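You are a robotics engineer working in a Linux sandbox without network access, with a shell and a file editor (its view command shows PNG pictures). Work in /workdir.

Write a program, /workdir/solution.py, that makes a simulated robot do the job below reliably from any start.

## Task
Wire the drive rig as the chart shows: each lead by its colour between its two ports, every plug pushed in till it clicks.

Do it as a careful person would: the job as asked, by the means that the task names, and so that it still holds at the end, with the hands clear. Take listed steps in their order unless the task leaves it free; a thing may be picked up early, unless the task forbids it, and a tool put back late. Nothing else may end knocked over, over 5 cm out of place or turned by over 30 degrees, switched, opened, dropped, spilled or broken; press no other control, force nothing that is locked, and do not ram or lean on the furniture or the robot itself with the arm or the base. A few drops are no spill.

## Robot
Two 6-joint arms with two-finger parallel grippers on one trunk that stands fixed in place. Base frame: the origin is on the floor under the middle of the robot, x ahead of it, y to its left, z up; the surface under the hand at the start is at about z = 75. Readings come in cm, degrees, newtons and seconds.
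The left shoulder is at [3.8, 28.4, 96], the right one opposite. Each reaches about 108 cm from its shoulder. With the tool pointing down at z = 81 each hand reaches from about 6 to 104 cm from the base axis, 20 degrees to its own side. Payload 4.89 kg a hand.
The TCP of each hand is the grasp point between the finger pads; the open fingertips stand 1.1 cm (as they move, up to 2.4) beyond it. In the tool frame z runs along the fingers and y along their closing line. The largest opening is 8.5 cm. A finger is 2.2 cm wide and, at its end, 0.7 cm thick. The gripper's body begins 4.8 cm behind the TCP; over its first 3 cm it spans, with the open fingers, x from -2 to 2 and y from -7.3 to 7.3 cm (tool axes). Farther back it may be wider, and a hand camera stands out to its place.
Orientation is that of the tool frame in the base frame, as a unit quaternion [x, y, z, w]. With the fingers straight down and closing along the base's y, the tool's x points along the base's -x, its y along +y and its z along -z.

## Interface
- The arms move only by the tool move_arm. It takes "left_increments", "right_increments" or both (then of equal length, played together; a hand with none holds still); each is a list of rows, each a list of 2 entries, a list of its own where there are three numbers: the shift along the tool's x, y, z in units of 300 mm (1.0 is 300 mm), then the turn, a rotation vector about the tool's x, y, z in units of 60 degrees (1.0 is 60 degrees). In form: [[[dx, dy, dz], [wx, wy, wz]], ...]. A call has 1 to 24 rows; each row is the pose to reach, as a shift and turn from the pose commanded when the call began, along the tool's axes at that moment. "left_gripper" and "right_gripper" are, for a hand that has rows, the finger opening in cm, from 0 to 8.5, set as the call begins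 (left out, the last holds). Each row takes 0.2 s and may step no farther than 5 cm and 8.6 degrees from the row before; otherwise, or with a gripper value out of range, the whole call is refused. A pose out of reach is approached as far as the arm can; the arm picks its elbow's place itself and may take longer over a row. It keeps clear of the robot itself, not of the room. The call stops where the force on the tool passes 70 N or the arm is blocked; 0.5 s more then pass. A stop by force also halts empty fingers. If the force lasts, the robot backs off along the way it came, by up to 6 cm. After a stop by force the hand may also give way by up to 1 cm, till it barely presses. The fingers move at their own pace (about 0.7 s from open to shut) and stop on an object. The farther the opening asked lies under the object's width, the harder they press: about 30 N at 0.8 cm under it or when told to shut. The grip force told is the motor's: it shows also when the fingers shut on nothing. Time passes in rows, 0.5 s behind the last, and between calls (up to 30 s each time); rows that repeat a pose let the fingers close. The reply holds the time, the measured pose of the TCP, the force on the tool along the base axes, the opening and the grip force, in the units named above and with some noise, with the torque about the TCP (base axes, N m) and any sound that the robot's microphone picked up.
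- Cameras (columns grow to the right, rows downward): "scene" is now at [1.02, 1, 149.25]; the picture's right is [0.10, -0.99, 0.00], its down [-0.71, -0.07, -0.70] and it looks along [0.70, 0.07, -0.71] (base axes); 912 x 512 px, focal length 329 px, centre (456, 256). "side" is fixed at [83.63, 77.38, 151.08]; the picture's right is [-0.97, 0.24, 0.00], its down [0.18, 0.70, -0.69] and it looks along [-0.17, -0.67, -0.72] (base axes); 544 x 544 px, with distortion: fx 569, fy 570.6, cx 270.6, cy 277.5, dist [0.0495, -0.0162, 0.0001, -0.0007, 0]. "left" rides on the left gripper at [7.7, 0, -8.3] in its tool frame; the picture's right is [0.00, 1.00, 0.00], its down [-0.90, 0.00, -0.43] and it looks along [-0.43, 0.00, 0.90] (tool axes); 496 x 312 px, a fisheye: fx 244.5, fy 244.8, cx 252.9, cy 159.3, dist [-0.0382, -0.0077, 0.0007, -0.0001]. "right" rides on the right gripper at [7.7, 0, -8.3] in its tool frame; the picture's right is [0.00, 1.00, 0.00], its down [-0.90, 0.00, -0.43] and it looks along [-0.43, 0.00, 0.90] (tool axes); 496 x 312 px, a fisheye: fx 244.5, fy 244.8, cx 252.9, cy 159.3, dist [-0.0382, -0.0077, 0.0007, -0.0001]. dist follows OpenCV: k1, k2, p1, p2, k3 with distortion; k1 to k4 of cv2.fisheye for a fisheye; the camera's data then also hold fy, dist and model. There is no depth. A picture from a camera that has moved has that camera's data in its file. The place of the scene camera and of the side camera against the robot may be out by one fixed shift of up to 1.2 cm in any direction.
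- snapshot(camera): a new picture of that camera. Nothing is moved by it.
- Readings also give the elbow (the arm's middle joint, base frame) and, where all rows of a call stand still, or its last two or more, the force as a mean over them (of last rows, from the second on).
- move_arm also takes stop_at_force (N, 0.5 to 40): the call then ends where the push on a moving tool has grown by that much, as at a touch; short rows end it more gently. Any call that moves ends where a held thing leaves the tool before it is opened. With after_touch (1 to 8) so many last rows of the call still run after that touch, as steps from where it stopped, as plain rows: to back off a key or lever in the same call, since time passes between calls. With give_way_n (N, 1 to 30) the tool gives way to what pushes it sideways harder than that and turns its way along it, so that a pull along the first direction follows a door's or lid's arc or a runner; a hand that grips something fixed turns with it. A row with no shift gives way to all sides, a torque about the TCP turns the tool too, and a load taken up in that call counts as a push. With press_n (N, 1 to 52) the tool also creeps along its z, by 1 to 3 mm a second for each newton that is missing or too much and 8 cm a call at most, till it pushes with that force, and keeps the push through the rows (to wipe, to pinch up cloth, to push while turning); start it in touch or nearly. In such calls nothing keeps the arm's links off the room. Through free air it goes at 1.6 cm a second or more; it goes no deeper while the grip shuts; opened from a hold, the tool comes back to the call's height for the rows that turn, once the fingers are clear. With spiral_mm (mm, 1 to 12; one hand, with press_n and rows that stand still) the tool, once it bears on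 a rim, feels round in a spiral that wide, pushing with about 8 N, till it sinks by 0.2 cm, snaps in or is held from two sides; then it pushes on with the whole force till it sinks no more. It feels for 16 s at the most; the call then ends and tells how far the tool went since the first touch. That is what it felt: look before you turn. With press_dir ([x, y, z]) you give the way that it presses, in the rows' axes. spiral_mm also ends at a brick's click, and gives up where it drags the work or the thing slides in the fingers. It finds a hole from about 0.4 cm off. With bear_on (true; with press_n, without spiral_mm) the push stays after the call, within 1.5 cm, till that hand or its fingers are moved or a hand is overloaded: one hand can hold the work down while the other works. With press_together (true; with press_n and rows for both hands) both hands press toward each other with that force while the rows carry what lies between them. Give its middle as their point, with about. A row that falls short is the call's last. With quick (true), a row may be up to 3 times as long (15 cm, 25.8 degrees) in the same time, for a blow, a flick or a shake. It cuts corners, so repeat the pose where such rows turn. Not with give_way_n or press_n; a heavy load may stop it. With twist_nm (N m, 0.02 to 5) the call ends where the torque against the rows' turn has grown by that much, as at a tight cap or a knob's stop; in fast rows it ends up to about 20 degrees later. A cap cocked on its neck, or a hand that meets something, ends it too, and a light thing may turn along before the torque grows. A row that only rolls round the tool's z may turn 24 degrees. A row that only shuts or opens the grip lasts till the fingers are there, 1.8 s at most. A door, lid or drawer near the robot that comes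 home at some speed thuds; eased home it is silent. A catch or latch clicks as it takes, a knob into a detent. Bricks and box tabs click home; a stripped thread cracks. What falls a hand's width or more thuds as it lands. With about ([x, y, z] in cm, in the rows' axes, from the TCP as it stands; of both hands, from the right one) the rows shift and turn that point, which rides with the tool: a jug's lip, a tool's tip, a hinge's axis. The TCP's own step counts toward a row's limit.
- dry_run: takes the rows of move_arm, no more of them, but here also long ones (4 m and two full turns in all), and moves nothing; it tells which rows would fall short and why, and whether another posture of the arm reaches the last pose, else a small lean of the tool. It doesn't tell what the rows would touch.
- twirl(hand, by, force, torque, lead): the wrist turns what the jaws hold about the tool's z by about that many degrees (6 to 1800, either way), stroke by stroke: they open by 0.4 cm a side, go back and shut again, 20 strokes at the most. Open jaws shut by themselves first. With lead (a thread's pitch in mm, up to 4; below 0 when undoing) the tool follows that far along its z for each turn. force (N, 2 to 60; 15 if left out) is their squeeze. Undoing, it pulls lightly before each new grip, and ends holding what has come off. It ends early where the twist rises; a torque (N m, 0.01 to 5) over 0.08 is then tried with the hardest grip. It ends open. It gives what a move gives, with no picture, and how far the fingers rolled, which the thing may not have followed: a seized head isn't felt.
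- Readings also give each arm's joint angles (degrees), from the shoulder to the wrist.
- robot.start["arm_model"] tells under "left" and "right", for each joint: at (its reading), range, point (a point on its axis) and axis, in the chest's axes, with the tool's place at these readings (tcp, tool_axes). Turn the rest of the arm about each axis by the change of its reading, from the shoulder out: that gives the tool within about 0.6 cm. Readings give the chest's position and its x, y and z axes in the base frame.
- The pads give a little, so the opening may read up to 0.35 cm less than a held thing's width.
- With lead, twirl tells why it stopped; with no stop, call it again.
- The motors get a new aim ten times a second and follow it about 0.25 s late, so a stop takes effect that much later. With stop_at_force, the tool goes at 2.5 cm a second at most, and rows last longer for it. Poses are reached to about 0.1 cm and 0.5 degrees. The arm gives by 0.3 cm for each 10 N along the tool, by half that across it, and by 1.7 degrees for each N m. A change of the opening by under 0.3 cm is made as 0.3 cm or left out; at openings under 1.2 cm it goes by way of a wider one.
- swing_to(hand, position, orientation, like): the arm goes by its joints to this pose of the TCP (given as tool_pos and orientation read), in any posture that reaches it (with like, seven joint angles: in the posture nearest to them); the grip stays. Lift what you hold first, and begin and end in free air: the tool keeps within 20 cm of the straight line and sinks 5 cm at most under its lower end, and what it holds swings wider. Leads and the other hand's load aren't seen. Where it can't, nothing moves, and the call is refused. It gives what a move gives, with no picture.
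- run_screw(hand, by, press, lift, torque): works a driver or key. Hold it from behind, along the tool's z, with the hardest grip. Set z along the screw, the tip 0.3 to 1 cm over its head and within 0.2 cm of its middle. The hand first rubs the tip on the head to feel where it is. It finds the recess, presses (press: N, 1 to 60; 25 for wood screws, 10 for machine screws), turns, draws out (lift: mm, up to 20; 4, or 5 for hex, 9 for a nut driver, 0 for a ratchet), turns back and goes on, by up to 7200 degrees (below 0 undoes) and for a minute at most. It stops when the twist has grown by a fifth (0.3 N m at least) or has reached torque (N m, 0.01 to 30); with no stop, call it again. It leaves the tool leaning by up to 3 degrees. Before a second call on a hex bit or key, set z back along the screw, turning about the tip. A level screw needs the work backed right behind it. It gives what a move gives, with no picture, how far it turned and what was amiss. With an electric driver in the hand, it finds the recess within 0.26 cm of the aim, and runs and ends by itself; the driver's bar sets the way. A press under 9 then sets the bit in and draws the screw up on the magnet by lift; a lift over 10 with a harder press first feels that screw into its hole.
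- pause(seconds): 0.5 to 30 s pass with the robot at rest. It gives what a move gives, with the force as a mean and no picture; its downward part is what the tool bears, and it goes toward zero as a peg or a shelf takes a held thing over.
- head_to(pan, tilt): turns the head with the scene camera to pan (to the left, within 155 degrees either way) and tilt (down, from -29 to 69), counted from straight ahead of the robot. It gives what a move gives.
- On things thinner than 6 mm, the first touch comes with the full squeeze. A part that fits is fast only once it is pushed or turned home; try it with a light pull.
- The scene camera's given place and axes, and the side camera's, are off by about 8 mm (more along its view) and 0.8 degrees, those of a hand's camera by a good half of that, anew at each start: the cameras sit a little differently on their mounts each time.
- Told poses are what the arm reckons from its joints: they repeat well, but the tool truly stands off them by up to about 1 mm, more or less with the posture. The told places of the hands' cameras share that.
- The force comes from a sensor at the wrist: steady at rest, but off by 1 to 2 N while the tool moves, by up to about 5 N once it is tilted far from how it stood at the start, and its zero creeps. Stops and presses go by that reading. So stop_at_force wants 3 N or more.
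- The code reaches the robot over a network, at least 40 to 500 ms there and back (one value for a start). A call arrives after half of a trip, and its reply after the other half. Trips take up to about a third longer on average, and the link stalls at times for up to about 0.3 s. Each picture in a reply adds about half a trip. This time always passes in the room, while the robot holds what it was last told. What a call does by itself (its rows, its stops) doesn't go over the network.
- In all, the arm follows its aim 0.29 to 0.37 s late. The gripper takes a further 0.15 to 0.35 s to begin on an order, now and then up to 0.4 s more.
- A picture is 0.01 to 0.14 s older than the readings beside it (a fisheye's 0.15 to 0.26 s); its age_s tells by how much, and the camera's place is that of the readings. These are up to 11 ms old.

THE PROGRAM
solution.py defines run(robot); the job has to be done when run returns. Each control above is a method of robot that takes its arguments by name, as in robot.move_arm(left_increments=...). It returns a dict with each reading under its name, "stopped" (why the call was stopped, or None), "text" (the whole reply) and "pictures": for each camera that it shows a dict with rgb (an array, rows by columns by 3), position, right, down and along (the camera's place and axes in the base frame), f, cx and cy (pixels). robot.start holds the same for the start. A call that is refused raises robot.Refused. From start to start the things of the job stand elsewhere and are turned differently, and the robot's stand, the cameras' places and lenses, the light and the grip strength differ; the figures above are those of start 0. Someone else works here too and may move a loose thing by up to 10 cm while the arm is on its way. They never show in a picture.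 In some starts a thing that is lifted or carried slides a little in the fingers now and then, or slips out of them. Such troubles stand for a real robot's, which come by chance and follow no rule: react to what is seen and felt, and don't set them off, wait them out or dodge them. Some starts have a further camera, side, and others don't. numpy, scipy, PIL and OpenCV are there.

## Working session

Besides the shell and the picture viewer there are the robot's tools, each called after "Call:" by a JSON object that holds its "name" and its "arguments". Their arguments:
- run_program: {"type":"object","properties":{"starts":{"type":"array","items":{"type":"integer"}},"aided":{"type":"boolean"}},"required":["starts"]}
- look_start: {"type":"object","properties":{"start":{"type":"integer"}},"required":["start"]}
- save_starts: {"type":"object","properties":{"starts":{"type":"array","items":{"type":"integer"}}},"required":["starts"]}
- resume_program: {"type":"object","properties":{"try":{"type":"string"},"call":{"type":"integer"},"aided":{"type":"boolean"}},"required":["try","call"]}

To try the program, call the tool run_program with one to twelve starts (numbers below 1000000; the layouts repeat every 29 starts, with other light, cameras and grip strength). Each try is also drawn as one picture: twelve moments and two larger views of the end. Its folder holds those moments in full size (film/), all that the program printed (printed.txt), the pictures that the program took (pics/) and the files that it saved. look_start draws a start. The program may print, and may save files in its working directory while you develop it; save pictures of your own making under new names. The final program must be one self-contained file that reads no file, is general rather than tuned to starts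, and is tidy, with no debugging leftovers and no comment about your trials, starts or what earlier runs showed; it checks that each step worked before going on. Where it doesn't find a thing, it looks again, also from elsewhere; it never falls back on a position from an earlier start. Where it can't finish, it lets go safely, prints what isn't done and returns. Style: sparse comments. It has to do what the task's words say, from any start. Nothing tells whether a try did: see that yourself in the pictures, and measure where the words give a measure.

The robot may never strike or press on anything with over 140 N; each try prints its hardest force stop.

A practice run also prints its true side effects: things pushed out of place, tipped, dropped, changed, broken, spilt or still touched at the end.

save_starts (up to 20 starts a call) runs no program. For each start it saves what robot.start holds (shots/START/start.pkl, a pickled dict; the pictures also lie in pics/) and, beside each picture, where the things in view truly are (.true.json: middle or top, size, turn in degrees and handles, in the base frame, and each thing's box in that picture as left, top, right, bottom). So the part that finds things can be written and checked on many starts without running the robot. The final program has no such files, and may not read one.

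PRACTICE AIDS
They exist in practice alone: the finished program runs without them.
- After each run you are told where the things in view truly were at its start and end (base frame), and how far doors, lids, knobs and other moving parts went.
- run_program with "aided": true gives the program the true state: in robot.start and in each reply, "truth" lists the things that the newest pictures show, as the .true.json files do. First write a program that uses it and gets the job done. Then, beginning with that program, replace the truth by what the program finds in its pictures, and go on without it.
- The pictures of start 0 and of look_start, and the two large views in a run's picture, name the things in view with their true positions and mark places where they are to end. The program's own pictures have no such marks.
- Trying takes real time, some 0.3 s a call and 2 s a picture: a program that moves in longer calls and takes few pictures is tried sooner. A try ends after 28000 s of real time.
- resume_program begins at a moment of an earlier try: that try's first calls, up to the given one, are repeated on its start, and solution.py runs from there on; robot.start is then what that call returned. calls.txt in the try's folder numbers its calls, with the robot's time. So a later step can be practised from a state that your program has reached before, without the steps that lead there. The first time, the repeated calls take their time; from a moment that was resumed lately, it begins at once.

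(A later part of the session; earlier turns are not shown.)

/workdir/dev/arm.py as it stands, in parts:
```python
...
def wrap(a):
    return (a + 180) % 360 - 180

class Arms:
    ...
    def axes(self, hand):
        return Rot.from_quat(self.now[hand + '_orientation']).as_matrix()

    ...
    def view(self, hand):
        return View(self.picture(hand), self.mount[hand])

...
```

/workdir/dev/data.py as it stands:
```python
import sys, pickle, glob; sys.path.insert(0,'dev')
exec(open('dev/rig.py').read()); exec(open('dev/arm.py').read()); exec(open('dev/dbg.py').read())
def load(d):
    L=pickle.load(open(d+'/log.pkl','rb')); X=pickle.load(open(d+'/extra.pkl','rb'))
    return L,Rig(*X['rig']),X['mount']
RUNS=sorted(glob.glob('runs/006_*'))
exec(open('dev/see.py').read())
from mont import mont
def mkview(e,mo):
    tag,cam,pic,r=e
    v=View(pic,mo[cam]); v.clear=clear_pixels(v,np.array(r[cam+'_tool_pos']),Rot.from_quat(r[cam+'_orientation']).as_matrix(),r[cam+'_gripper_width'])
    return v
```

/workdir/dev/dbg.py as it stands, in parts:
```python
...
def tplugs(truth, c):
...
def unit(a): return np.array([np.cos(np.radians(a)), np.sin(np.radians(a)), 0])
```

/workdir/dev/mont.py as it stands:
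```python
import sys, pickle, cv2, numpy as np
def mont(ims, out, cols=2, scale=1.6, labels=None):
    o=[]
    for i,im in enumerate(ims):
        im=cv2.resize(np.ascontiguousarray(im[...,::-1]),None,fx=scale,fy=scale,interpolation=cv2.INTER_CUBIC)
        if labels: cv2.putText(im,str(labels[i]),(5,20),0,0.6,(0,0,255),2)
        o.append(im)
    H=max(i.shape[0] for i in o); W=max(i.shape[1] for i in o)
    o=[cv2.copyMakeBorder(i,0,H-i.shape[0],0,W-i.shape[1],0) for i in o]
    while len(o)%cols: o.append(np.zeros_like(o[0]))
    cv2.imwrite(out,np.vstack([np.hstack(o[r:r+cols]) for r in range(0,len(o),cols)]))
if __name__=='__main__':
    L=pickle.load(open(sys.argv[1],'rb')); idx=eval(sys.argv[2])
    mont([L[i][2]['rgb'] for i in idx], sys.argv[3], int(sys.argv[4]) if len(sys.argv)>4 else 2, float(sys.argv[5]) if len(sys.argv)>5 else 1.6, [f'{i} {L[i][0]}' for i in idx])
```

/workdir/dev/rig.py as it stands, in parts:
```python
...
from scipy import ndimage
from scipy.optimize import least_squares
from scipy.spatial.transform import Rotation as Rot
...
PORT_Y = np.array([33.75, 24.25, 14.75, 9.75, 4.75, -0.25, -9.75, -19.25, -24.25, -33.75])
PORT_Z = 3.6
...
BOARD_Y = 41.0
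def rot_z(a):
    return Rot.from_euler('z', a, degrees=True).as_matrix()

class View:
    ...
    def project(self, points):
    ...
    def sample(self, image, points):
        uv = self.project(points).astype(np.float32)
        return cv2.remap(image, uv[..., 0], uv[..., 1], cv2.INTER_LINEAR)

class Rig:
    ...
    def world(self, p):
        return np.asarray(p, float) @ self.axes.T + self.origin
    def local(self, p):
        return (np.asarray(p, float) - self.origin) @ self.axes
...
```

View /workdir/v/a.png

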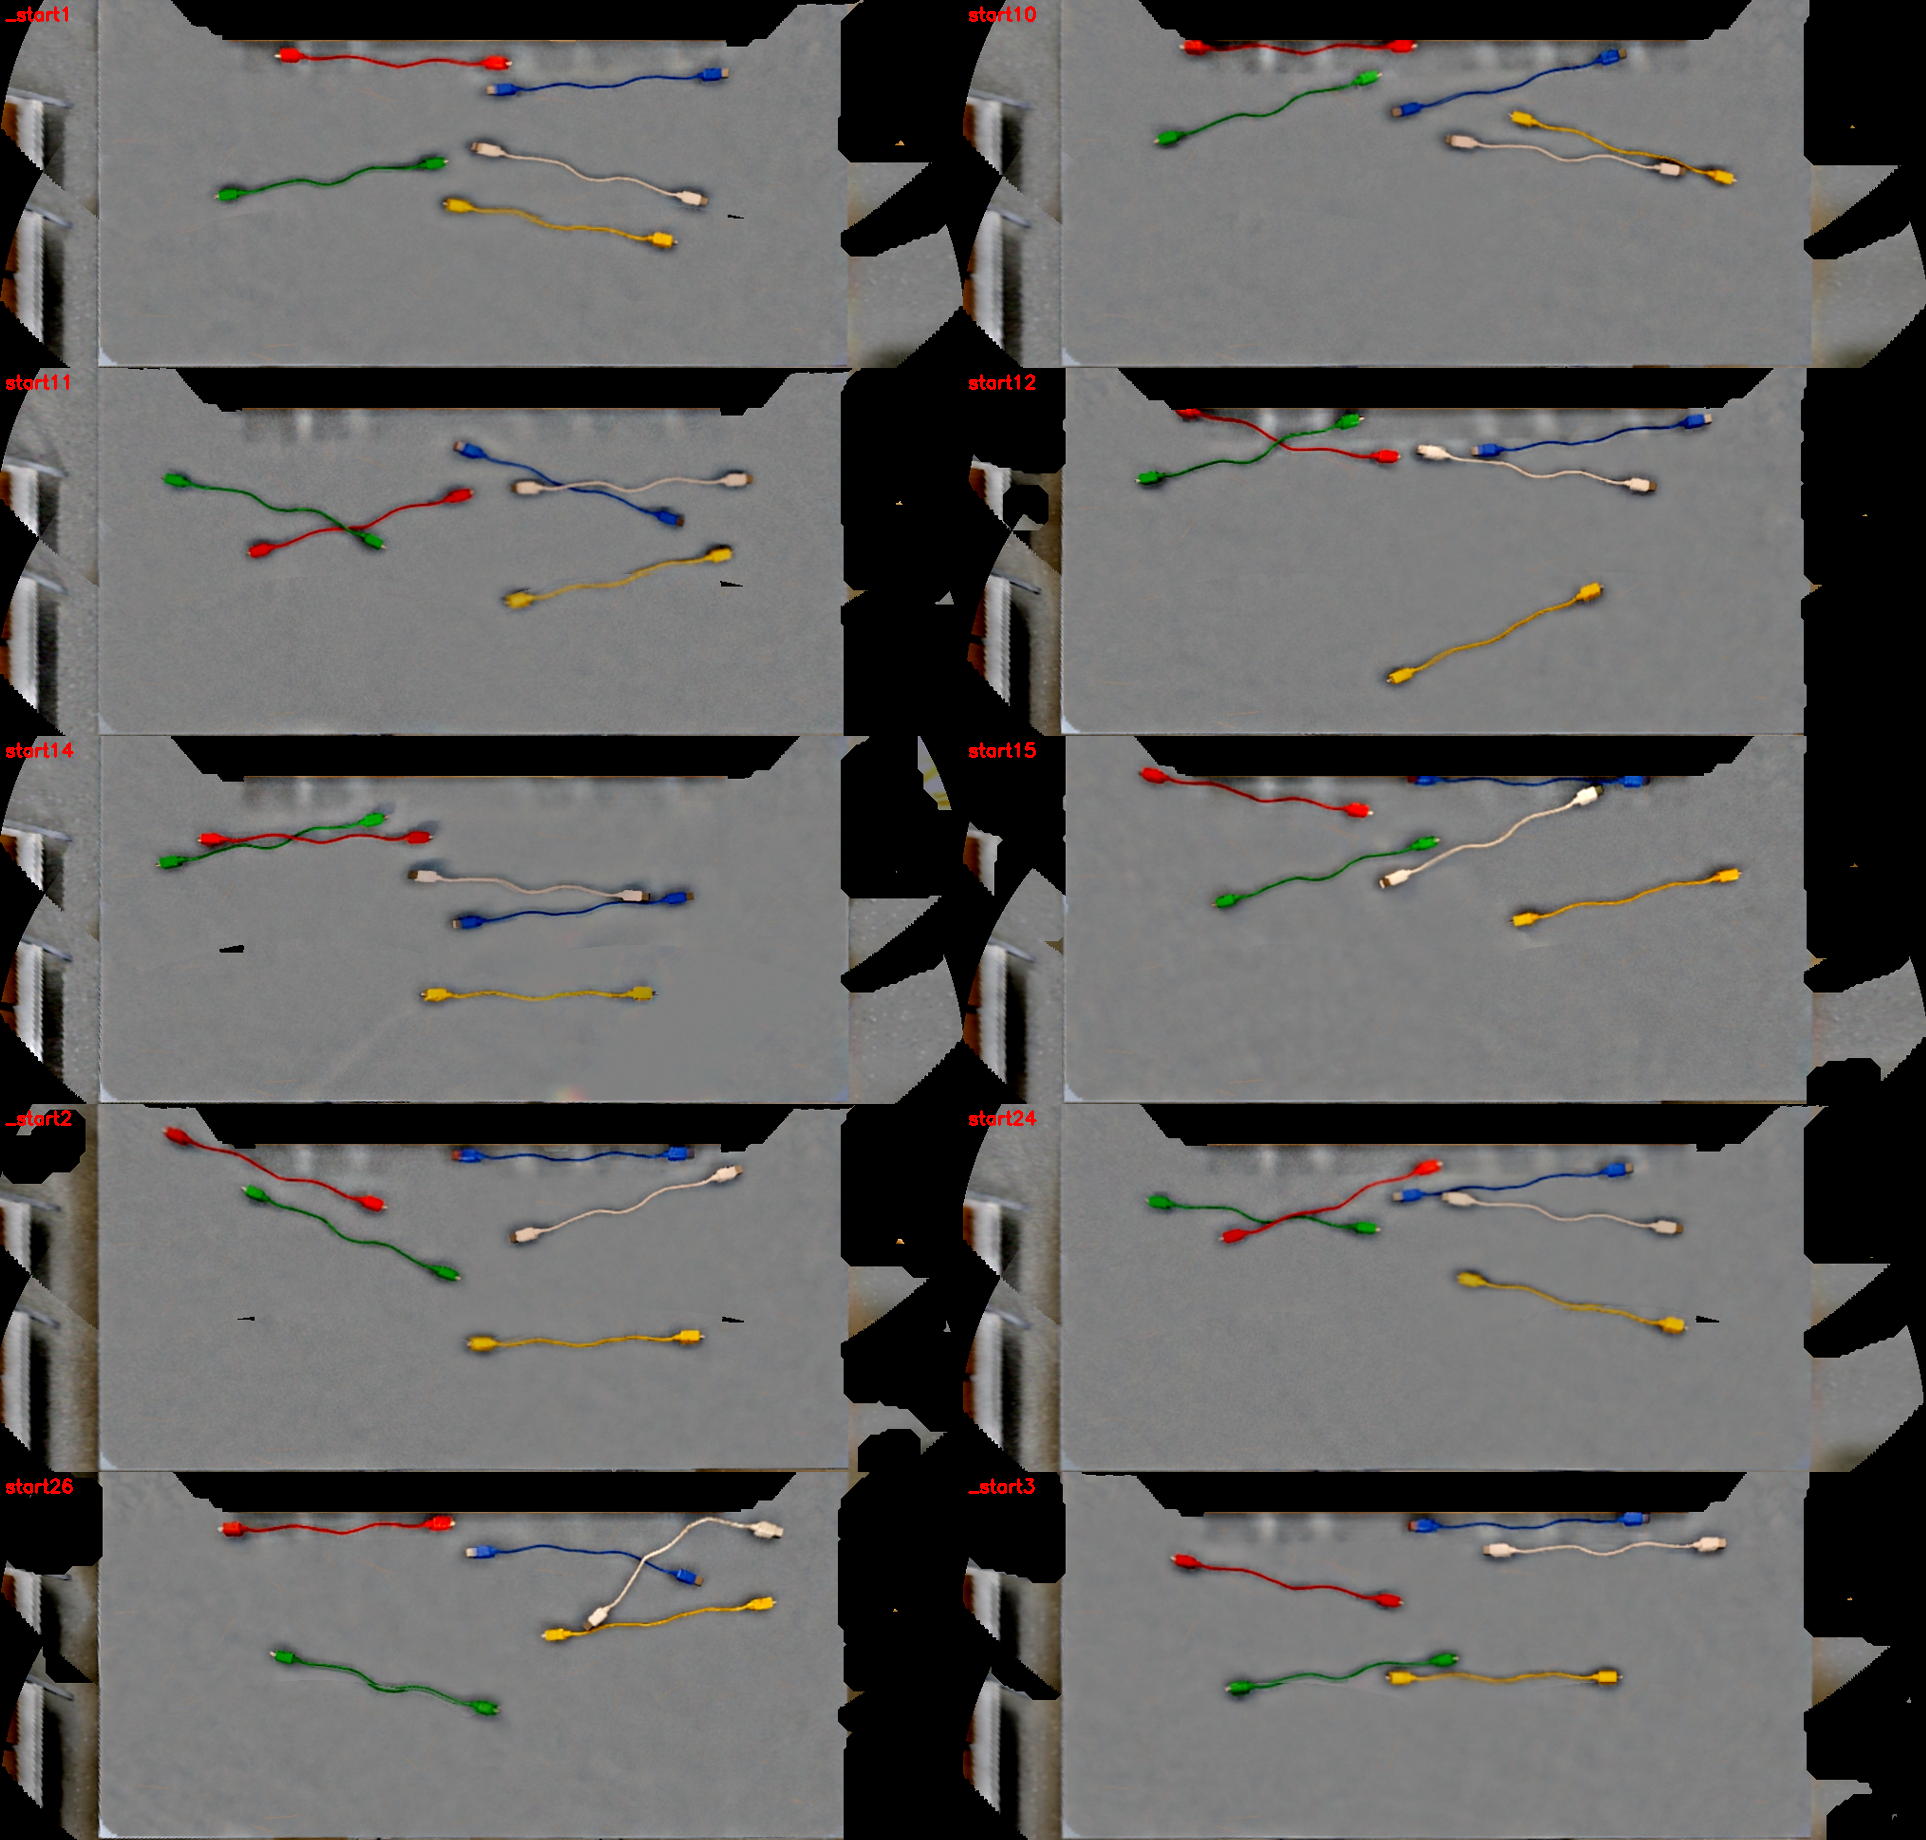

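```bash
cd /workdir && cat > dev/see.py <<'E'

COLOURS = ('red', 'yellow', 'green', 'blue', 'white')
TIP = 2.4
BODY = np.array([1.38, 0.75, 0.7])
TAIL = 2.4

def gripper_boxes(width):
    """The gripper as boxes (low corner, high corner) in the tool frame."""
    h = width / 2
    side = [((-1.1, h, -1.2), (1.1, h + 0.7, TIP)), ((-1.1, h, -1.2), (1.1, h + 1.3, 1.7)),
            ((-1.4, h, -3.2), (1.4, h + 3.0, -1.0)), ((-1.9, 0, -5.0), (1.9, h + 3.8, -3.2)),
            ((-1.9, 0, -10.3), (1.9, 7.0, -5.0))]
    mirrored = [((lo[0], -hi[1], lo[2]), (hi[0], -lo[1], hi[2])) for lo, hi in side]
    return side + mirrored + [((-5.6, -3.8, -20), (3.8, 3.8, -8.2)), ((3.8, -1.8, -11), (9.5, 1.8, -8))]

def box_points(lo, hi, step):
    return np.stack(np.meshgrid(*[np.linspace(a, b, int(np.ceil((b - a) / step)) + 1) for a, b in zip(lo, hi)]), -1).reshape(-1, 3)

def outline(view, solids):
    """The pixels that convex solids, each given by its points, cover."""
    mask = np.zeros(view.rgb.shape[:2], np.uint8)
    for points in solids:
        pixels = np.clip(view.project(points), -2000, 2000)
        cv2.fillConvexPoly(mask, cv2.convexHull(np.round(pixels).astype(np.int32)), 1)
    return mask

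def clear_pixels(view, at, axes, width):
    """Where a hand camera's picture shows neither its own fingers nor the lens's rim."""
    mask = np.zeros(view.rgb.shape[:2], np.uint8)
    cv2.circle(mask, (int(view.pic['cx']), int(view.pic['cy'])), int(0.97 * view.pic['f']), 1, -1)
    hidden = outline(view, [box_points(lo, hi, 1.5) @ axes.T + at for lo, hi in gripper_boxes(width)[:10]])
    mask[cv2.dilate(hidden, np.ones((5, 5))) > 0] = 0
    mask[[0, -1]] = mask[:, [0, -1]] = 0
    return mask

class Grid:
    """Square cells over the table in the rig's frame; rows run along x and columns along y."""
    def __init__(self, low, high, cell):
        self.low, self.cell = np.array(low, float), cell
        self.xy = np.stack(np.meshgrid(*[np.arange(a, b, cell) for a, b in zip(low, high)], indexing='ij'), -1)
        self.shape = self.xy.shape[:2]

    def read(self, image, xy):
        ij = (np.asarray(xy, float)[..., :2] - self.low) / self.cell
        return ndimage.map_coordinates(image, ij.reshape(-1, 2).T, order=1).reshape(ij.shape[:-1])

    def blur(self, image, sigma):
        return cv2.GaussianBlur(image, (0, 0), sigma / self.cell)

def ramp(v, a, b):
    return np.clip((v - a) / (b - a), 0, 1)

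def heading_vector(angle):
    return np.array([np.cos(np.radians(angle)), np.sin(np.radians(angle))])

def bearing(v):
    return np.degrees(np.arctan2(v[..., 1], v[..., 0]))

def contrast(view, rig, grid, seated):
    """Log colour against the bare table round about, at the height of a lying plug, and each cell's sharpness."""
    points = rig.world(np.dstack([grid.xy, np.full(grid.shape, BODY[2])]))
    ray = points - view.at
    distance = np.linalg.norm(ray, axis=-1)
    sharp = view.pic['f'] * -ray[..., 2] / distance ** 2
    plugs = [rig.world(box_points((-3.0, -0.95, -0.9), (0, 0.95, 0.9), 3) + [0, PORT_Y[k], PORT_Z]) for k in seated]
    clear = view.clear * (1 - outline(view, plugs))
    valid = (view.sample(clear.astype(np.float32), points) > 0.99) & (sharp > 2.2) & (-ray[..., 2] > 0.4 * distance)
    valid &= (grid.xy[..., 0] < -0.3) | (abs(grid.xy[..., 1]) > BOARD_Y)
    log = np.log(view.sample(view.rgb.astype(np.float32), points) + 8)
    if valid.sum() < 50:
        return log * 0, np.zeros(grid.shape, np.float32)
    tone = log - log.mean(-1, keepdims=True)
    bare = valid & (np.linalg.norm(tone - np.median(tone[valid][::7], axis=0), axis=-1) < 0.2)

    def small(image):
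        return cv2.resize(image.astype(np.float32), None, fx=grid.cell / 0.45, fy=grid.cell / 0.45, interpolation=cv2.INTER_AREA)

    fill = cv2.GaussianBlur(small(log * bare[..., None]), (0, 0), 6) / (cv2.GaussianBlur(small(bare), (0, 0), 6)[..., None] + 1e-6)
    coarse = np.where(small(bare)[..., None] > 0.99, small(log), fill)
    ground = cv2.medianBlur(np.clip((coarse - 3) * 98 + 0.5, 0, 255).astype(np.uint8), 13).astype(np.float32) / 98 + 3
    return (log - cv2.resize(ground, grid.shape[::-1])) * valid[..., None], (valid * sharp).astype(np.float32)

def colour_evidence(d):
    r, g, b = np.moveaxis(d, -1, 0)
    across, up = r - (g + b) / 2, (g - b) * 0.866
    hue, strength = np.degrees(np.arctan2(up, across)), np.hypot(across, up)

    def near(centre, half):
        return ramp(abs(wrap(hue - centre)), half + 6, half - 6)

    found = {'red': near(-5, 28) * ramp(strength, 0.15, 0.35) * ramp(g, 0.05, -0.05),
             'yellow': near(47, 22) * ramp(strength, 0.12, 0.28) * ramp(b - 0.5 * r, -0.12, -0.22) * ramp(r, -0.3, -0.15),
             'green': near(128, 35) * ramp(strength, 0.1, 0.24),
             'blue': near(-135, 35) * ramp(strength, 0.07, 0.18),
             'white': ramp(2 * r - b, 0.12, 0.28) * ramp(b - 0.5 * r, -0.22, -0.12) * ramp(g, -0.05, 0.02)}
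    return {colour: e.astype(np.float32) for colour, e in found.items()}

class Plug:
    def __init__(self, colour, xy, heading, score):
        self.colour, self.xy, self.heading, self.score = colour, np.array(xy, float), wrap(heading), score

    def point(self, along, across=0.0):
        return self.xy + np.multiply.outer(along, heading_vector(self.heading)) + np.multiply.outer(across, heading_vector(self.heading + 90))

def plug_kernel(xy, heading, slant):
    """Positive on a plug's outline as seen at a slant, negative round it."""
    turn = rot_z(heading)[:2, :2]
    p, s = xy @ turn, slant @ turn
    body = np.min([np.max(abs(p - s * z) - BODY[:2], -1) for z in np.linspace(-0.55, 0.55, 5)], 0)
    radius = np.interp(p[..., 0], [-TAIL, -BODY[0]], [0.3, 0.5]) * np.hypot(1, s[1])
    tail = np.maximum(abs(p[..., 1]) - radius, abs(p[..., 0] + 1.2) - 1.2)
    edge = np.minimum(body, tail)
    inside = ramp(edge, 0.08, -0.08)
    ring = ramp(edge, 0.6, 0.4) * (1 - inside) * (p[..., 0] > -TAIL)
    return (inside / inside.sum() - ring / ring.sum()).astype(np.float32) / 2

class Bench:
    """What lies on the table, from the sharpest of some views at each place."""
    def __init__(self, views, rig, grid, seated):
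        self.grid, self.eyes = grid, [rig.local(view.at) for view in views]
        layers = [contrast(view, rig, grid, seated) for view in views]
        sharp = np.array([s for _, s in layers])
        self.best, self.known = sharp.argmax(0), sharp.max(0) > 0
        d = np.take_along_axis(np.array([d for d, _ in layers]), self.best[None, ..., None], 0)[0]
        self.colour = colour_evidence(grid.blur(d, 0.07))

    def others(self, colour):
        return np.max([e for c, e in self.colour.items() if c != colour], 0)

    def fit(self, colour, xy, headings, reach):
        """The plug that best explains the colour near xy."""
        own, cell = self.colour[colour], 0.08
        signed = (own - (1 - own) * (1 - self.others(colour))) * self.known
        span = np.arange(-36, 37) * cell
        wide = np.arange(-36 - round(reach / cell), 37 + round(reach / cell)) * cell
        patch = self.grid.read(signed, np.stack(np.meshgrid(wide, wide, indexing='ij'), -1) + xy).astype(np.float32)
        eye = self.eyes[int(round(float(self.grid.read(self.best.astype(np.float32), xy))))]
        slant, cells = (xy - eye[:2]) / (eye[2] - BODY[2]), np.stack(np.meshgrid(span, span, indexing='ij'), -1)

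        def best(angles):
            fits = []
            for heading in angles:
                response = cv2.matchTemplate(patch, plug_kernel(cells, heading, slant), cv2.TM_CCORR)
                at = np.array(np.unravel_index(response.argmax(), response.shape))
                fits.append(Plug(colour, xy + (at - round(reach / cell)) * cell, heading, float(response.max())))
            return max(fits, key=lambda plug: plug.score)

        return best(best(headings).heading + np.arange(-8, 9, 2))

    def plugs(self, colour):
        """Likely plugs of a colour, the best first."""
        mass = self.grid.blur(self.colour[colour], 0.55)
        peaks = (mass == cv2.dilate(mass, np.ones((11, 11)))) & (mass > 0.45)
        found = []
        for xy in self.grid.xy[peaks][np.argsort(-mass[peaks])][:10]:
            if all(np.linalg.norm(xy - plug.xy) > 1.5 for plug in found):
                found.append(self.fit(colour, xy, np.arange(0, 360, 15), 1.0))
        return sorted(found, key=lambda plug: -plug.score)

    def trace(self, colour, start, end):
        """The cable's way between two points, and how much of it is not seen."""
        step = 2
        own = cv2.dilate(self.colour[colour], np.ones((2, 2)))[::step, ::step]
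        excuse = np.maximum(cv2.dilate(self.others(colour), np.ones((3, 3))), ~self.known)[::step, ::step]
        cost = 0.1 + (1 - own) * (1 - 0.6 * excuse)
        index, xy = np.arange(cost.size).reshape(cost.shape), self.grid.xy[::step, ::step].reshape(-1, 2)
        pairs = [(index[:, :-1], index[:, 1:]), (index[:-1], index[1:]), (index[:-1, :-1], index[1:, 1:]), (index[:-1, 1:], index[1:, :-1])]
        a, b = (np.concatenate([pair[k].ravel() for pair in pairs]) for k in (0, 1))
        weight = (cost.flat[a] + cost.flat[b]) / 2 * np.linalg.norm(xy[a] - xy[b], axis=1)
        first, node = (np.linalg.norm(xy - p, axis=1).argmin() for p in (start, end))
        _, before = dijkstra(csr_matrix((weight, (a, b)), (cost.size, cost.size)), False, first, True)
        nodes = [node]
        while nodes[-1] != first:
            nodes.append(before[nodes[-1]])
        path = ndimage.gaussian_filter1d(xy[nodes[::-1]], 1.5, axis=0, mode='nearest')
        length = np.r_[0, np.cumsum(np.linalg.norm(np.diff(path, axis=0), axis=1))]
        marks = np.arange(0, length[-1] + 0.5, 0.5)
        unseen = np.mean((1 - own.flat[nodes]) * (1 - excuse.flat[nodes])) * length[-1]
        return np.stack([np.interp(marks, length, path[:, k]) for k in (0, 1)], -1), unseen
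E
sed -i 's/^from scipy.optimize import least_squares/from scipy.optimize import least_squares\nfrom scipy.sparse import csr_matrix\nfrom scipy.sparse.csgraph import dijkstra/' dev/rig.py
cat >> dev/data.py <<'E'
PAL={'red':(255,40,40),'yellow':(255,220,0),'green':(0,220,0),'blue':(60,100,255),'white':(255,255,255)}
def draw(b):
    im=np.zeros((*b.grid.shape,3),np.float32)+40*b.known[...,None]
    for c,e in b.colour.items(): im+=e[...,None]*np.array(PAL[c])*0.85
    return np.clip(im,0,255).astype(np.uint8)
def tbody(truth,c,rig):
    out=[]
    for p,hd,t in tplugs(truth,c):
        q=p-(0.2*unit(hd) if c in('blue','white') else 0)
        out.append((rig.local(q),wrap(hd-rig.yaw)))
    return out
E
cat > dev/t8.py <<'E'
exec(open('dev/data.py').read())
import time
g=Grid((-51,-56),(10,58),0.15)
ims=[];lab=[]
for d in RUNS:
    L,rig,mo=load(d)
    t=time.time()
    b=Bench([mkview(L[i],mo) for i in (11,12,13,14)],rig,g,[])
    T=L[15][3]['truth']; s=''
    for c in COLOURS:
        P=b.plugs(c); tb=tbody(T,c,rig)
        for p in P:
            q,h=min(tb,key=lambda q:np.linalg.norm(q[0][:2]-p.xy))
            e=np.linalg.norm(q[:2]-p.xy)
            if e>0.3 or abs(wrap(p.heading-h))>7 or p.score<0.65: s+=f'\n   {c} {p.xy} sc {p.score:.2f} err {e:.2f} {wrap(p.heading-h):.0f}'
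        if len(P)<2: s+=f'\n   {c} only {len(P)}'
        else:
            path,un=b.trace(c,P[0].xy,P[1].xy); s=f'{c[0]} {len(path)*0.5} {un:.1f}; '+s
    print(d[-8:],round(time.time()-t,1),s)
    ims.append(draw(b)[::-1,::-1]); lab.append(d[-7:])
mont(ims,'v/a.png',3,0.85,lab)
E
python3 dev/t8.py
```

```text
6_start1 1.7 w 33.5 0.0; b 33.5 0.0; g 34.0 0.0; y 34.0 0.0; r 33.5 0.0; 
   red [-4.07  9.59] sc 0.36 err 12.07 -163
   red [-3.82  4.47] sc 0.34 err 6.96 -5
   red [-3.52 18.61] sc 0.33 err 11.73 -7
   red [-4.18 13.52] sc 0.33 err 16.00 -2
   red [-3.32 20.74] sc 0.32 err 9.59 2
   yellow [-28.65  -8.21] sc 0.45 err 12.26 160
   yellow [-27.38  -1.75] sc 0.39 err 5.68 16
   yellow [-27.07  -2.54] sc 0.38 err 6.42 -164
   yellow [-30.38 -20.2 ] sc 0.36 err 8.50 175
   yellow [-30.   -15.75] sc 0.36 err 12.95 -174
   yellow [-29.84 -13.53] sc 0.35 err 15.17 -174
_start10 1.6 w 34.0 0.0; b 33.0 0.0; g 34.0 0.0; y 34.0 0.0; r 33.5 0.0; 
   red [-1.5 39.5] sc 0.61 err 0.08 -0
   red [-1.35  6.68] sc 0.60 err 0.08 -2
   red [-2.08 22.43] sc 0.32 err 15.83 -0
   red [-1.89 11.42] sc 0.30 err 4.84 -13
   red [-1.91 32.11] sc 0.29 err 7.32 178
   red [-1.84 17.26] sc 0.27 err 10.65 2
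   yellow [-20.87 -38.96] sc 0.44 err 5.06 -175
   yellow [-14.4  -17.32] sc 0.41 err 5.19 179
   yellow [-18.07 -30.71] sc 0.41 err 13.75 16
   yellow [-14.46 -19.34] sc 0.40 err 7.15 1
   blue [-11.1    5.12] sc 0.78 err 0.55 -4
   blue [-9.43 -1.05] sc 0.33 err 6.94 -2
   blue [-8.48 -7.97] sc 0.32 err 13.89 169
_start11 1.3 w 34.0 0.5; b 33.5 0.3; g 34.0 0.1; y 34.5 0.0; r 34.0 0.0; 
   red [-19.34  23.27] sc 0.45 err 12.30 176
   yellow [-26.47 -25.12] sc 0.43 err 12.93 17
   yellow [-26.87 -23.66] sc 0.35 err 14.45 -174
   blue [-7.28  1.37] sc 0.72 err 0.34 -2
   blue [-10.71  -8.7 ] sc 0.42 err 10.98 -9
   blue [-13.02 -15.59] sc 0.41 err 14.53 -176
_start12 1.3 w 34.0 0.0; b 33.5 0.0; g 34.0 0.0; y 34.0 0.0; r 33.5 0.0; 
   red [-0.97 40.55] sc 0.59 err 0.40 2
   red [-7.87 13.52] sc 0.35 err 4.43 -176
   yellow [-38.83  -0.84] sc 0.39 err 8.69 -9
   yellow [-38.11  -4.1 ] sc 0.37 err 11.97 165
   yellow [-34.85 -11.51] sc 0.35 err 12.77 6
   white [-7.27  1.68] sc 0.74 err 0.14 176
   white [ -2.27 -40.64] sc 0.37 err 14.30 17
_start14 1.2 w 34.0 1.1; b 33.0 0.0; g 34.0 0.0; y 33.5 0.0; r 33.5 0.0; 
   yellow [-34.81  -1.31] sc 0.35 err 8.65 176
   yellow [-34.95 -20.46] sc 0.35 err 5.01 180
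   blue [-23.4    1.36] sc 0.73 err 0.42 4
_start15 1.8 w 33.5 0.0; b 33.5 0.0; g 34.0 0.0; y 34.0 0.0; r 33.5 0.0; 
   red [-5.26 18.29] sc 0.33 err 4.65 -177
   red [-4.06 24.43] sc 0.32 err 10.90 -170
   red [-2.06 36.89] sc 0.30 err 9.36 10
   red [-0.67  4.17] sc 0.26 err 10.84 164
   yellow [-20.48 -26.01] sc 0.46 err 13.69 -4
   yellow [-21.21 -18.97] sc 0.45 err 6.67 3
   yellow [-17.87 -35.19] sc 0.44 err 9.64 1
   yellow [-18.21 -32.99] sc 0.44 err 11.87 -179
   yellow [-19.75 -29.63] sc 0.44 err 15.48 3
   blue [ -1.28 -29.84] sc 0.63 err 0.27 -1
   blue [-1.05  2.88] sc 0.57 err 0.38 5
   blue [ -1.75 -24.59] sc 0.28 err 5.05 -168
   white [-16.28   7.31] sc 0.77 err 0.40 1
   white [ -9.13 -10.57] sc 0.33 err 13.11 15
   white [ -7.04 -13.51] sc 0.33 err 9.58 176
   white [ -6.37 -14.42] sc 0.33 err 8.49 7
6_start2 1.5 w 34.0 0.0; b 33.0 0.0; g 34.0 0.0; y 33.5 0.0; r 34.0 0.0; 
   red [-2.26  2.89] sc 0.36 err 15.91 -169
   yellow [-31.73 -11.04] sc 0.36 err 10.87 167
   yellow [-31.04 -20.79] sc 0.36 err 12.18 15
   yellow [-31.22 -25.91] sc 0.36 err 7.07 178
   yellow [-31.49 -19.76] sc 0.35 err 13.23 -175
   yellow [-31.94 -15.75] sc 0.35 err 15.58 -2
   yellow [-31.73  -5.99] sc 0.35 err 5.82 4
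   blue [-2.25  1.36] sc 0.67 err 0.46 -8
   blue [ -2.12 -20.73] sc 0.31 err 10.25 -0
_start24 1.2 w 34.0 0.0; b 33.0 0.5; g 34.0 0.2; y 34.0 0.0; r 34.0 0.0; 
   red [-11.5   22.21] sc 0.40 err 11.71 0
   red [-13.34  28.63] sc 0.40 err 5.03 -167
   yellow [-26.1  -22.48] sc 0.47 err 13.96 13
   yellow [-26.93 -27.23] sc 0.33 err 9.14 178
   blue [-8.4   4.96] sc 0.73 err 0.47 -5
_start26 1.8 w 33.5 0.0; b 33.0 0.0; g 34.0 0.0; y 34.0 0.0; r 33.5 0.0; 
   red [-2.48 16.83] sc 0.35 err 10.40 -174
   red [-3.22 19.65] sc 0.35 err 13.26 -163
   red [-2.32 14.33] sc 0.35 err 7.89 -2
   red [-3.46 24.7 ] sc 0.34 err 14.65 163
   red [-2.71 28.94] sc 0.33 err 10.40 -8
   yellow [-18.15 -26.31] sc 0.45 err 14.67 6
   yellow [-17.62 -28.23] sc 0.44 err 16.23 7
   yellow [-16.19 -32.74] sc 0.43 err 11.57 11
   yellow [-19.05 -16.13] sc 0.41 err 4.46 -168
   yellow [-18.38 -21.11] sc 0.40 err 9.48 3
   green [-28.19  13.25] sc 0.37 err 14.29 22
   green [-27.67  16.58] sc 0.33 err 15.20 -10
   blue [-6.76 -0.57] sc 0.69 err 0.32 4
   white [-6.75  0.64] sc 0.41 err 21.58 -43
   white [ -6.18 -28.31] sc 0.34 err 14.64 169
6_start3 1.4 w 33.5 0.0; b 33.0 0.0; g 33.5 0.0; y 33.5 0.0; r 34.0 0.0; 
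   yellow [-26.39 -25.86] sc 0.62 err 0.14 -0
   yellow [-26.77 -10.91] sc 0.41 err 14.89 -165
   yellow [-26.02 -13.79] sc 0.41 err 12.00 13
   yellow [-26.02  -2.78] sc 0.40 err 9.90 180
   yellow [-26.35 -19.38] sc 0.39 err 6.41 178
   yellow [-26.48 -21.05] sc 0.39 err 4.75 180
   yellow [-26.26   0.13] sc 0.39 err 6.98 -178
   green [-27.22  26.49] sc 0.37 err 5.99 -169
   blue [-2.47  2.64] sc 0.74 err 0.43 -6
6_start8 1.4 w 33.5 0.0; b 33.5 0.0; g 33.5 0.0; y 33.5 0.0; r 34.0 0.1; 
   red [-2.55  3.84] sc 0.73 err 0.32 -5
   yellow [-27.13 -14.25] sc 0.46 err 15.60 8
   yellow [-28.83  -3.89] sc 0.43 err 6.72 10
   yellow [-27.83  -6.74] sc 0.42 err 9.74 -178
   yellow [-25.6  -18.45] sc 0.41 err 11.17 -170
   white [-24.82   2.87] sc 0.79 err 0.46 -2
   white [ -5.19 -44.84] sc 0.37 err 19.36 -19
   white [-5.78 -9.26] sc 0.35 err 20.25 161
   white [-2.98 27.77] sc 0.28 err 32.79 -101
6_start9 1.9 w 34.5 0.5; b 33.0 0.0; g 34.0 0.0; y 33.5 0.0; r 33.5 0.0; 
   red [-1.12 -4.78] sc 0.59 err 0.38 -4
   red [-1.88 28.06] sc 0.49 err 0.20 -2
   red [-2.18 12.46] sc 0.34 err 15.59 -6
   red [-2.2  22.95] sc 0.33 err 5.12 172
   red [-1.97 15.85] sc 0.31 err 12.19 -2
   red [-0.57  2.38] sc 0.30 err 7.14 159
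   yellow [-27.97 -12.82] sc 0.44 err 15.57 -2
   yellow [ -8.01 -47.99] sc 0.39 err 30.30 2
   yellow [-24.59  -1.16] sc 0.38 err 5.23 -167
   yellow [-25.58  -5.56] sc 0.36 err 9.73 -2
   yellow [-25.92  -7.34] sc 0.35 err 11.55 174
   yellow [-29.64 -22.31] sc 0.34 err 5.93 170
   yellow [-29.27 -20.96] sc 0.34 err 7.33 172
   blue [-4.43  0.69] sc 0.74 err 0.40 -3
   blue [ -4.78 -26.34] sc 0.36 err 5.32 -4
   blue [ -5.12 -22.43] sc 0.35 err 9.25 -180
   blue [ -5.04 -20.03] sc 0.34 err 11.64 -177
   white [ -4.33 -25.91] sc 0.33 err 11.68 161
```

View /workdir/v/a.png

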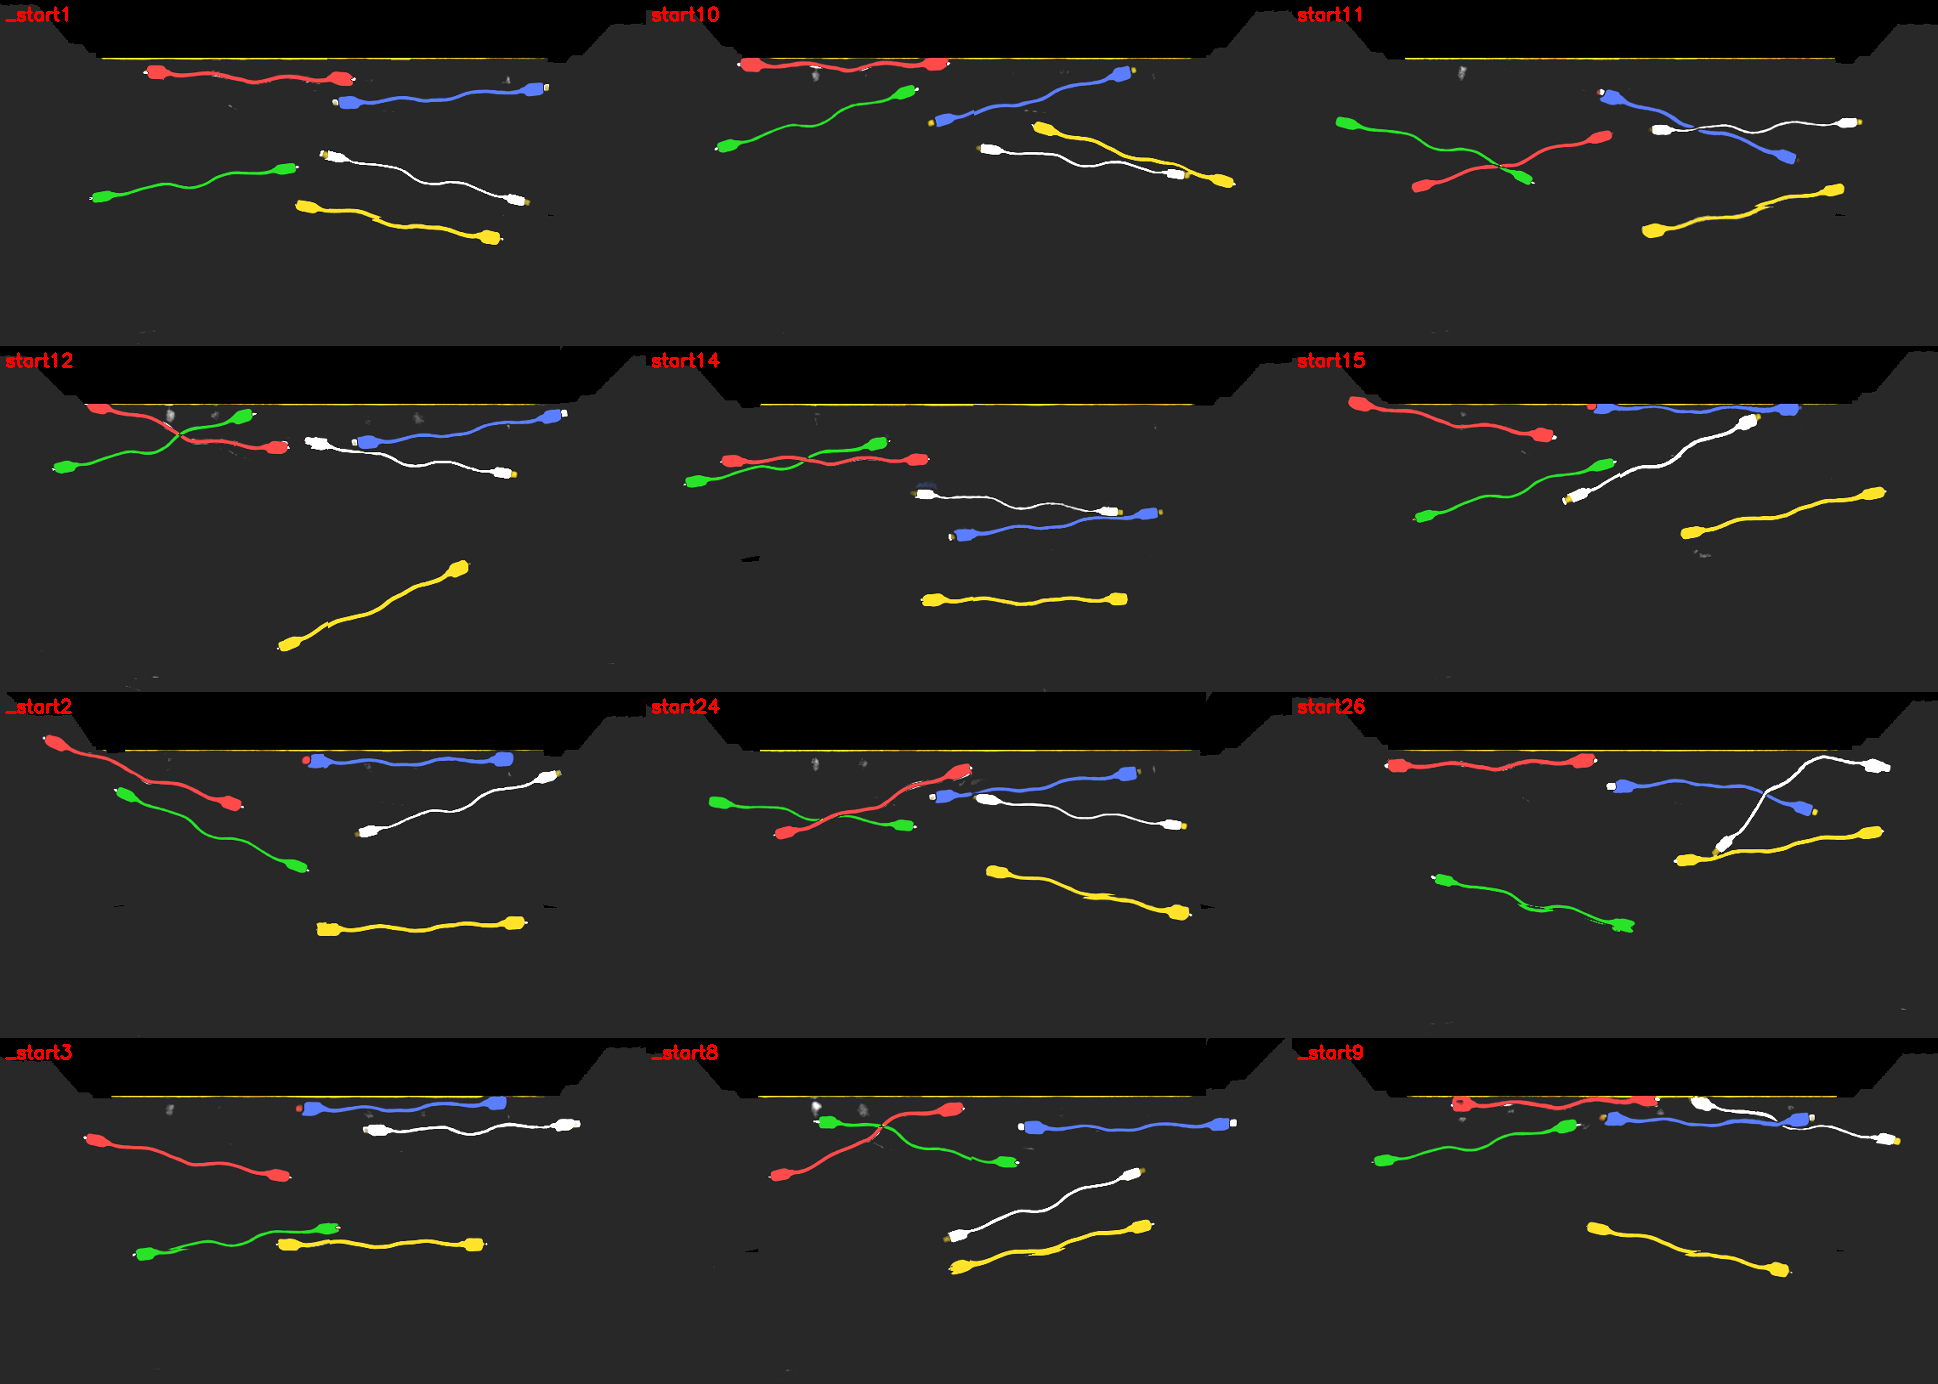

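```bash
cd /workdir && df -h . | tail -1; ls runs/006_start1 runs/006_start1/pics | head -14; python3 - <<'E'
import re
s=open('dev/see.py').read()
s=s.replace("def colour_evidence(d):","def colour_evidence(d, grid):")
s=s.replace("""    return {colour: e.astype(np.float32) for colour, e in found.items()}
""","""    found['yellow'] *= (grid.xy[..., 0] < -0.8) | (abs(grid.xy[..., 1]) > BOARD_Y)
    window = np.ones((2 * round(0.4 / grid.cell) + 1,) * 2)
    for colour, e in found.items():
        level = (e * (2 * r - b if colour == 'white' else strength)).astype(np.float32)
        found[colour] = (e * ramp(level / (cv2.dilate(level, window) + 1e-6), 0.2, 0.5)).astype(np.float32)
    return found
""")
s=s.replace("colour_evidence(grid.blur(d, 0.07))","colour_evidence(grid.blur(d, 0.07), grid)")
s=s.replace("peaks = (mass == cv2.dilate(mass, np.ones((11, 11)))) & (mass > 0.45)","peaks = (mass == cv2.dilate(mass, np.ones((15, 15)))) & (mass > 0.4)")
s=s.replace("[:10]:\n            if all","[:6]:\n            if all")
s+='''
    def lead(self, colour, port):
        """The loose plugs of a lead, each with the cable's way to it; port is where its other plug sits, if it does."""
        plugs = [plug for plug in self.plugs(colour) if plug.score > 0.4][:4]
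        if not plugs:
            return []
        start = plugs.pop(0).xy if port is None else np.array([-BODY[0], PORT_Y[port]])
        merit, cable = 0.35, None
        for plug in plugs:
            way, unseen = self.trace(colour, start, plug.xy)
            doubt = 0.04 * min(abs(len(way) * 0.5 - LEAD), 6) + 0.03 * max(unseen - 2, 0)
            if len(way) > 12 and plug.score - doubt > merit:
                merit, cable = plug.score - doubt, way
        if cable is None:
            return []
        ends = []
        for way in (cable, cable[::-1]) if port is None else (cable,):
            plug = self.fit(colour, way[-1], bearing(way[-1] - way[-7]) + np.arange(-45, 46, 15), 0.8)
            plug.cable = way
            ends.append(plug)
        return ends
'''
s=s.replace("TAIL = 2.4","TAIL = 2.4\nLEAD = 33.7")
open('dev/see.py','w').write(s)
E
cat > dev/t8.py <<'E'
exec(open('dev/data.py').read())
import time
g=Grid((-51,-56),(10,58),0.15)
A=[];F=[];C=[]
for d in RUNS:
    L,rig,mo=load(d)
    t=time.time()
    b=Bench([mkview(L[i],mo) for i in (11,12,13,14)],rig,g,[])
    T=L[15][3]['truth']; s=''; seen=[]
    for c in COLOURS:
        P=b.lead(c,None); tb=tbody(T,c,rig); seen+=P
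        F+=[p.score for p in b.plugs(c)[2:]]
        for p in P:
            q,h=min(tb,key=lambda q:np.linalg.norm(q[0][:2]-p.xy))
            e=np.linalg.norm(q[:2]-p.xy); A.append((e,abs(wrap(p.heading-h)),p.score))
            if e>0.5 or abs(wrap(p.heading-h))>9 or p.score<0.6: s+=f'\n   {c} {p.xy} sc {p.score:.2f} err {e:.2f} {wrap(p.heading-h):.0f}'
        if len(P)<2: s+=f'\n   {c} only {len(P)}'
    for e in L[16:]:
        c=e[0].split()[1]; xy=rig.local([*map(float,e[0].split()[2:4]),75])[:2]
        p0=min([p for p in seen if p.colour==c],key=lambda p:np.linalg.norm(p.xy-xy))
        bb=Bench([mkview(e,mo)],rig,Grid(p0.xy-7,p0.xy+7,0.08),[])
        p=bb.fit(c,p0.xy,p0.heading+np.arange(-30,31,15),1.5)
        q,h=min(tbody(e[3]['truth'],c,rig),key=lambda q:np.linalg.norm(q[0][:2]-p.xy))
        er=(p.xy-q[:2])@rot_z(h)[:2,:2]; C.append((*er,wrap(p.heading-h),p.score))
        if abs(er).max()>0.25 or abs(wrap(p.heading-h))>6 or p.score<0.6: s+=f'\n   close {c} {p.xy} sc {p.score:.2f} err {er} {wrap(p.heading-h):.0f}'
    print(d[-8:],round(time.time()-t,1),s)
print(np.percentile(A,[0,5,50,95,100],axis=0),np.percentile(F,[50,95,100]),np.percentile(C,[0,5,50,95,100],axis=0))
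E
python3 dev/t8.py
```

```text
/dev/vda        252G  2.0G   80G   3% /
runs/006_start1:
calls.txt
extra.pkl
film
film.png
log.pkl
pics
printed.txt
solution.py

runs/006_start1/pics:
000_left.json
000_left.png
000_right.json
6_start1 2.8 
   close green [-19.72   7.29] sc 0.86 err [0.25 0.  ] 0
_start10 2.7 
   blue [-11.1    5.05] sc 0.79 err 0.62 -4
_start11 2.1 
_start12 2.6 
   red [-0.82 40.67] sc 0.59 err 0.21 0
_start14 2.4 
   close yellow [-34.4  -25.53] sc 0.31 err [0.07 0.17] -2
_start15 3.4 
   blue [-0.9   2.79] sc 0.53 err 0.41 1
   close red [-5.59 13.69] sc 0.82 err [-0.06  0.27] 2
   close blue [-0.74  3.19] sc 0.54 err [-0.01 -0.1 ] 1
   close blue [ -1.12 -29.65] sc 0.60 err [0.04 0.02] 1
6_start2 2.6 
_start24 2.7 
   close green [-13.55  12.17] sc 0.87 err [0.26 0.03] 1
   close red [-3.97  2.51] sc 0.58 err [-0.06  0.12] 2
_start26 3.4 
   close white [-17.06 -18.13] sc 0.74 err [ 0.26 -0.08] -0
6_start3 2.7 
   close white [-6.14 -8.83] sc 0.78 err [ 0.02 -0.25] -2
6_start8 2.9 
6_start9 3.5 
   red [-1.72 27.99] sc 0.58 err 0.06 -2
   red [-0.98 -4.69] sc 0.59 err 0.25 -4
   close red [-1.88 28.15] sc 0.49 err [0.11 0.19] 4
   close red [-0.74 -4.77] sc 0.55 err [ 0. -0.] -2
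[[0.02 0.   0.53]
 [0.04 0.08 0.7 ]
 [0.12 1.24 0.83]
 [0.37 3.1  0.86]
 [0.62 6.17 0.87]] [0.32 0.4  0.45] [[-0.21 -0.25 -4.08  0.31]
 [-0.11 -0.14 -2.05  0.62]
 [ 0.03  0.02  0.07  0.85]
 [ 0.2   0.19  1.96  0.87]
 [ 0.26  0.27  4.09  0.88]]
```

```bash
cd /workdir && cat > dev/t9.py <<'E'
exec(open('dev/data.py').read())
ims=[];lab=[]
for st,c,xy in ((14,'yellow',(-34.4,-25.5)),(24,'red',(-4,2.5)),(9,'red',(-1.9,28.1))):
    L,rig,mo=load(f'runs/006_start{st}'); xy=np.array(xy)
    e=min([e for e in L[16:] if e[0].split()[1]==c],key=lambda e:np.linalg.norm(rig.local([*map(float,e[0].split()[2:4]),75])[:2]-xy))
    v=mkview(e,mo); g=Grid(xy-7,xy+7,0.08)
    bb=Bench([v],rig,g,[]); D,w=contrast(v,rig,g,[])
    print(c,D[87,87],v.rgb[tuple(v.project(rig.world([*xy,1.4])).astype(int)[::-1])],v.rgb[20,250])
    ims+=[v.rgb,cv2.resize(draw(bb)[::-1,::-1],(312,312)),cv2.resize(np.clip(128+D*250,0,255).astype(np.uint8)[::-1,::-1],(312,312))]
mont(ims,'v/a.png',3,0.9)
E
python3 dev/t9.py
```

```text
yellow [ 0.04  0.01 -0.17] [254 255 207] [173 198 211]
red [ 0.59 -0.44 -0.58] [255 126 120] [188 211 226]
red [ 0.43 -0.71 -0.88] [255 180 160] [121 139 136]
```

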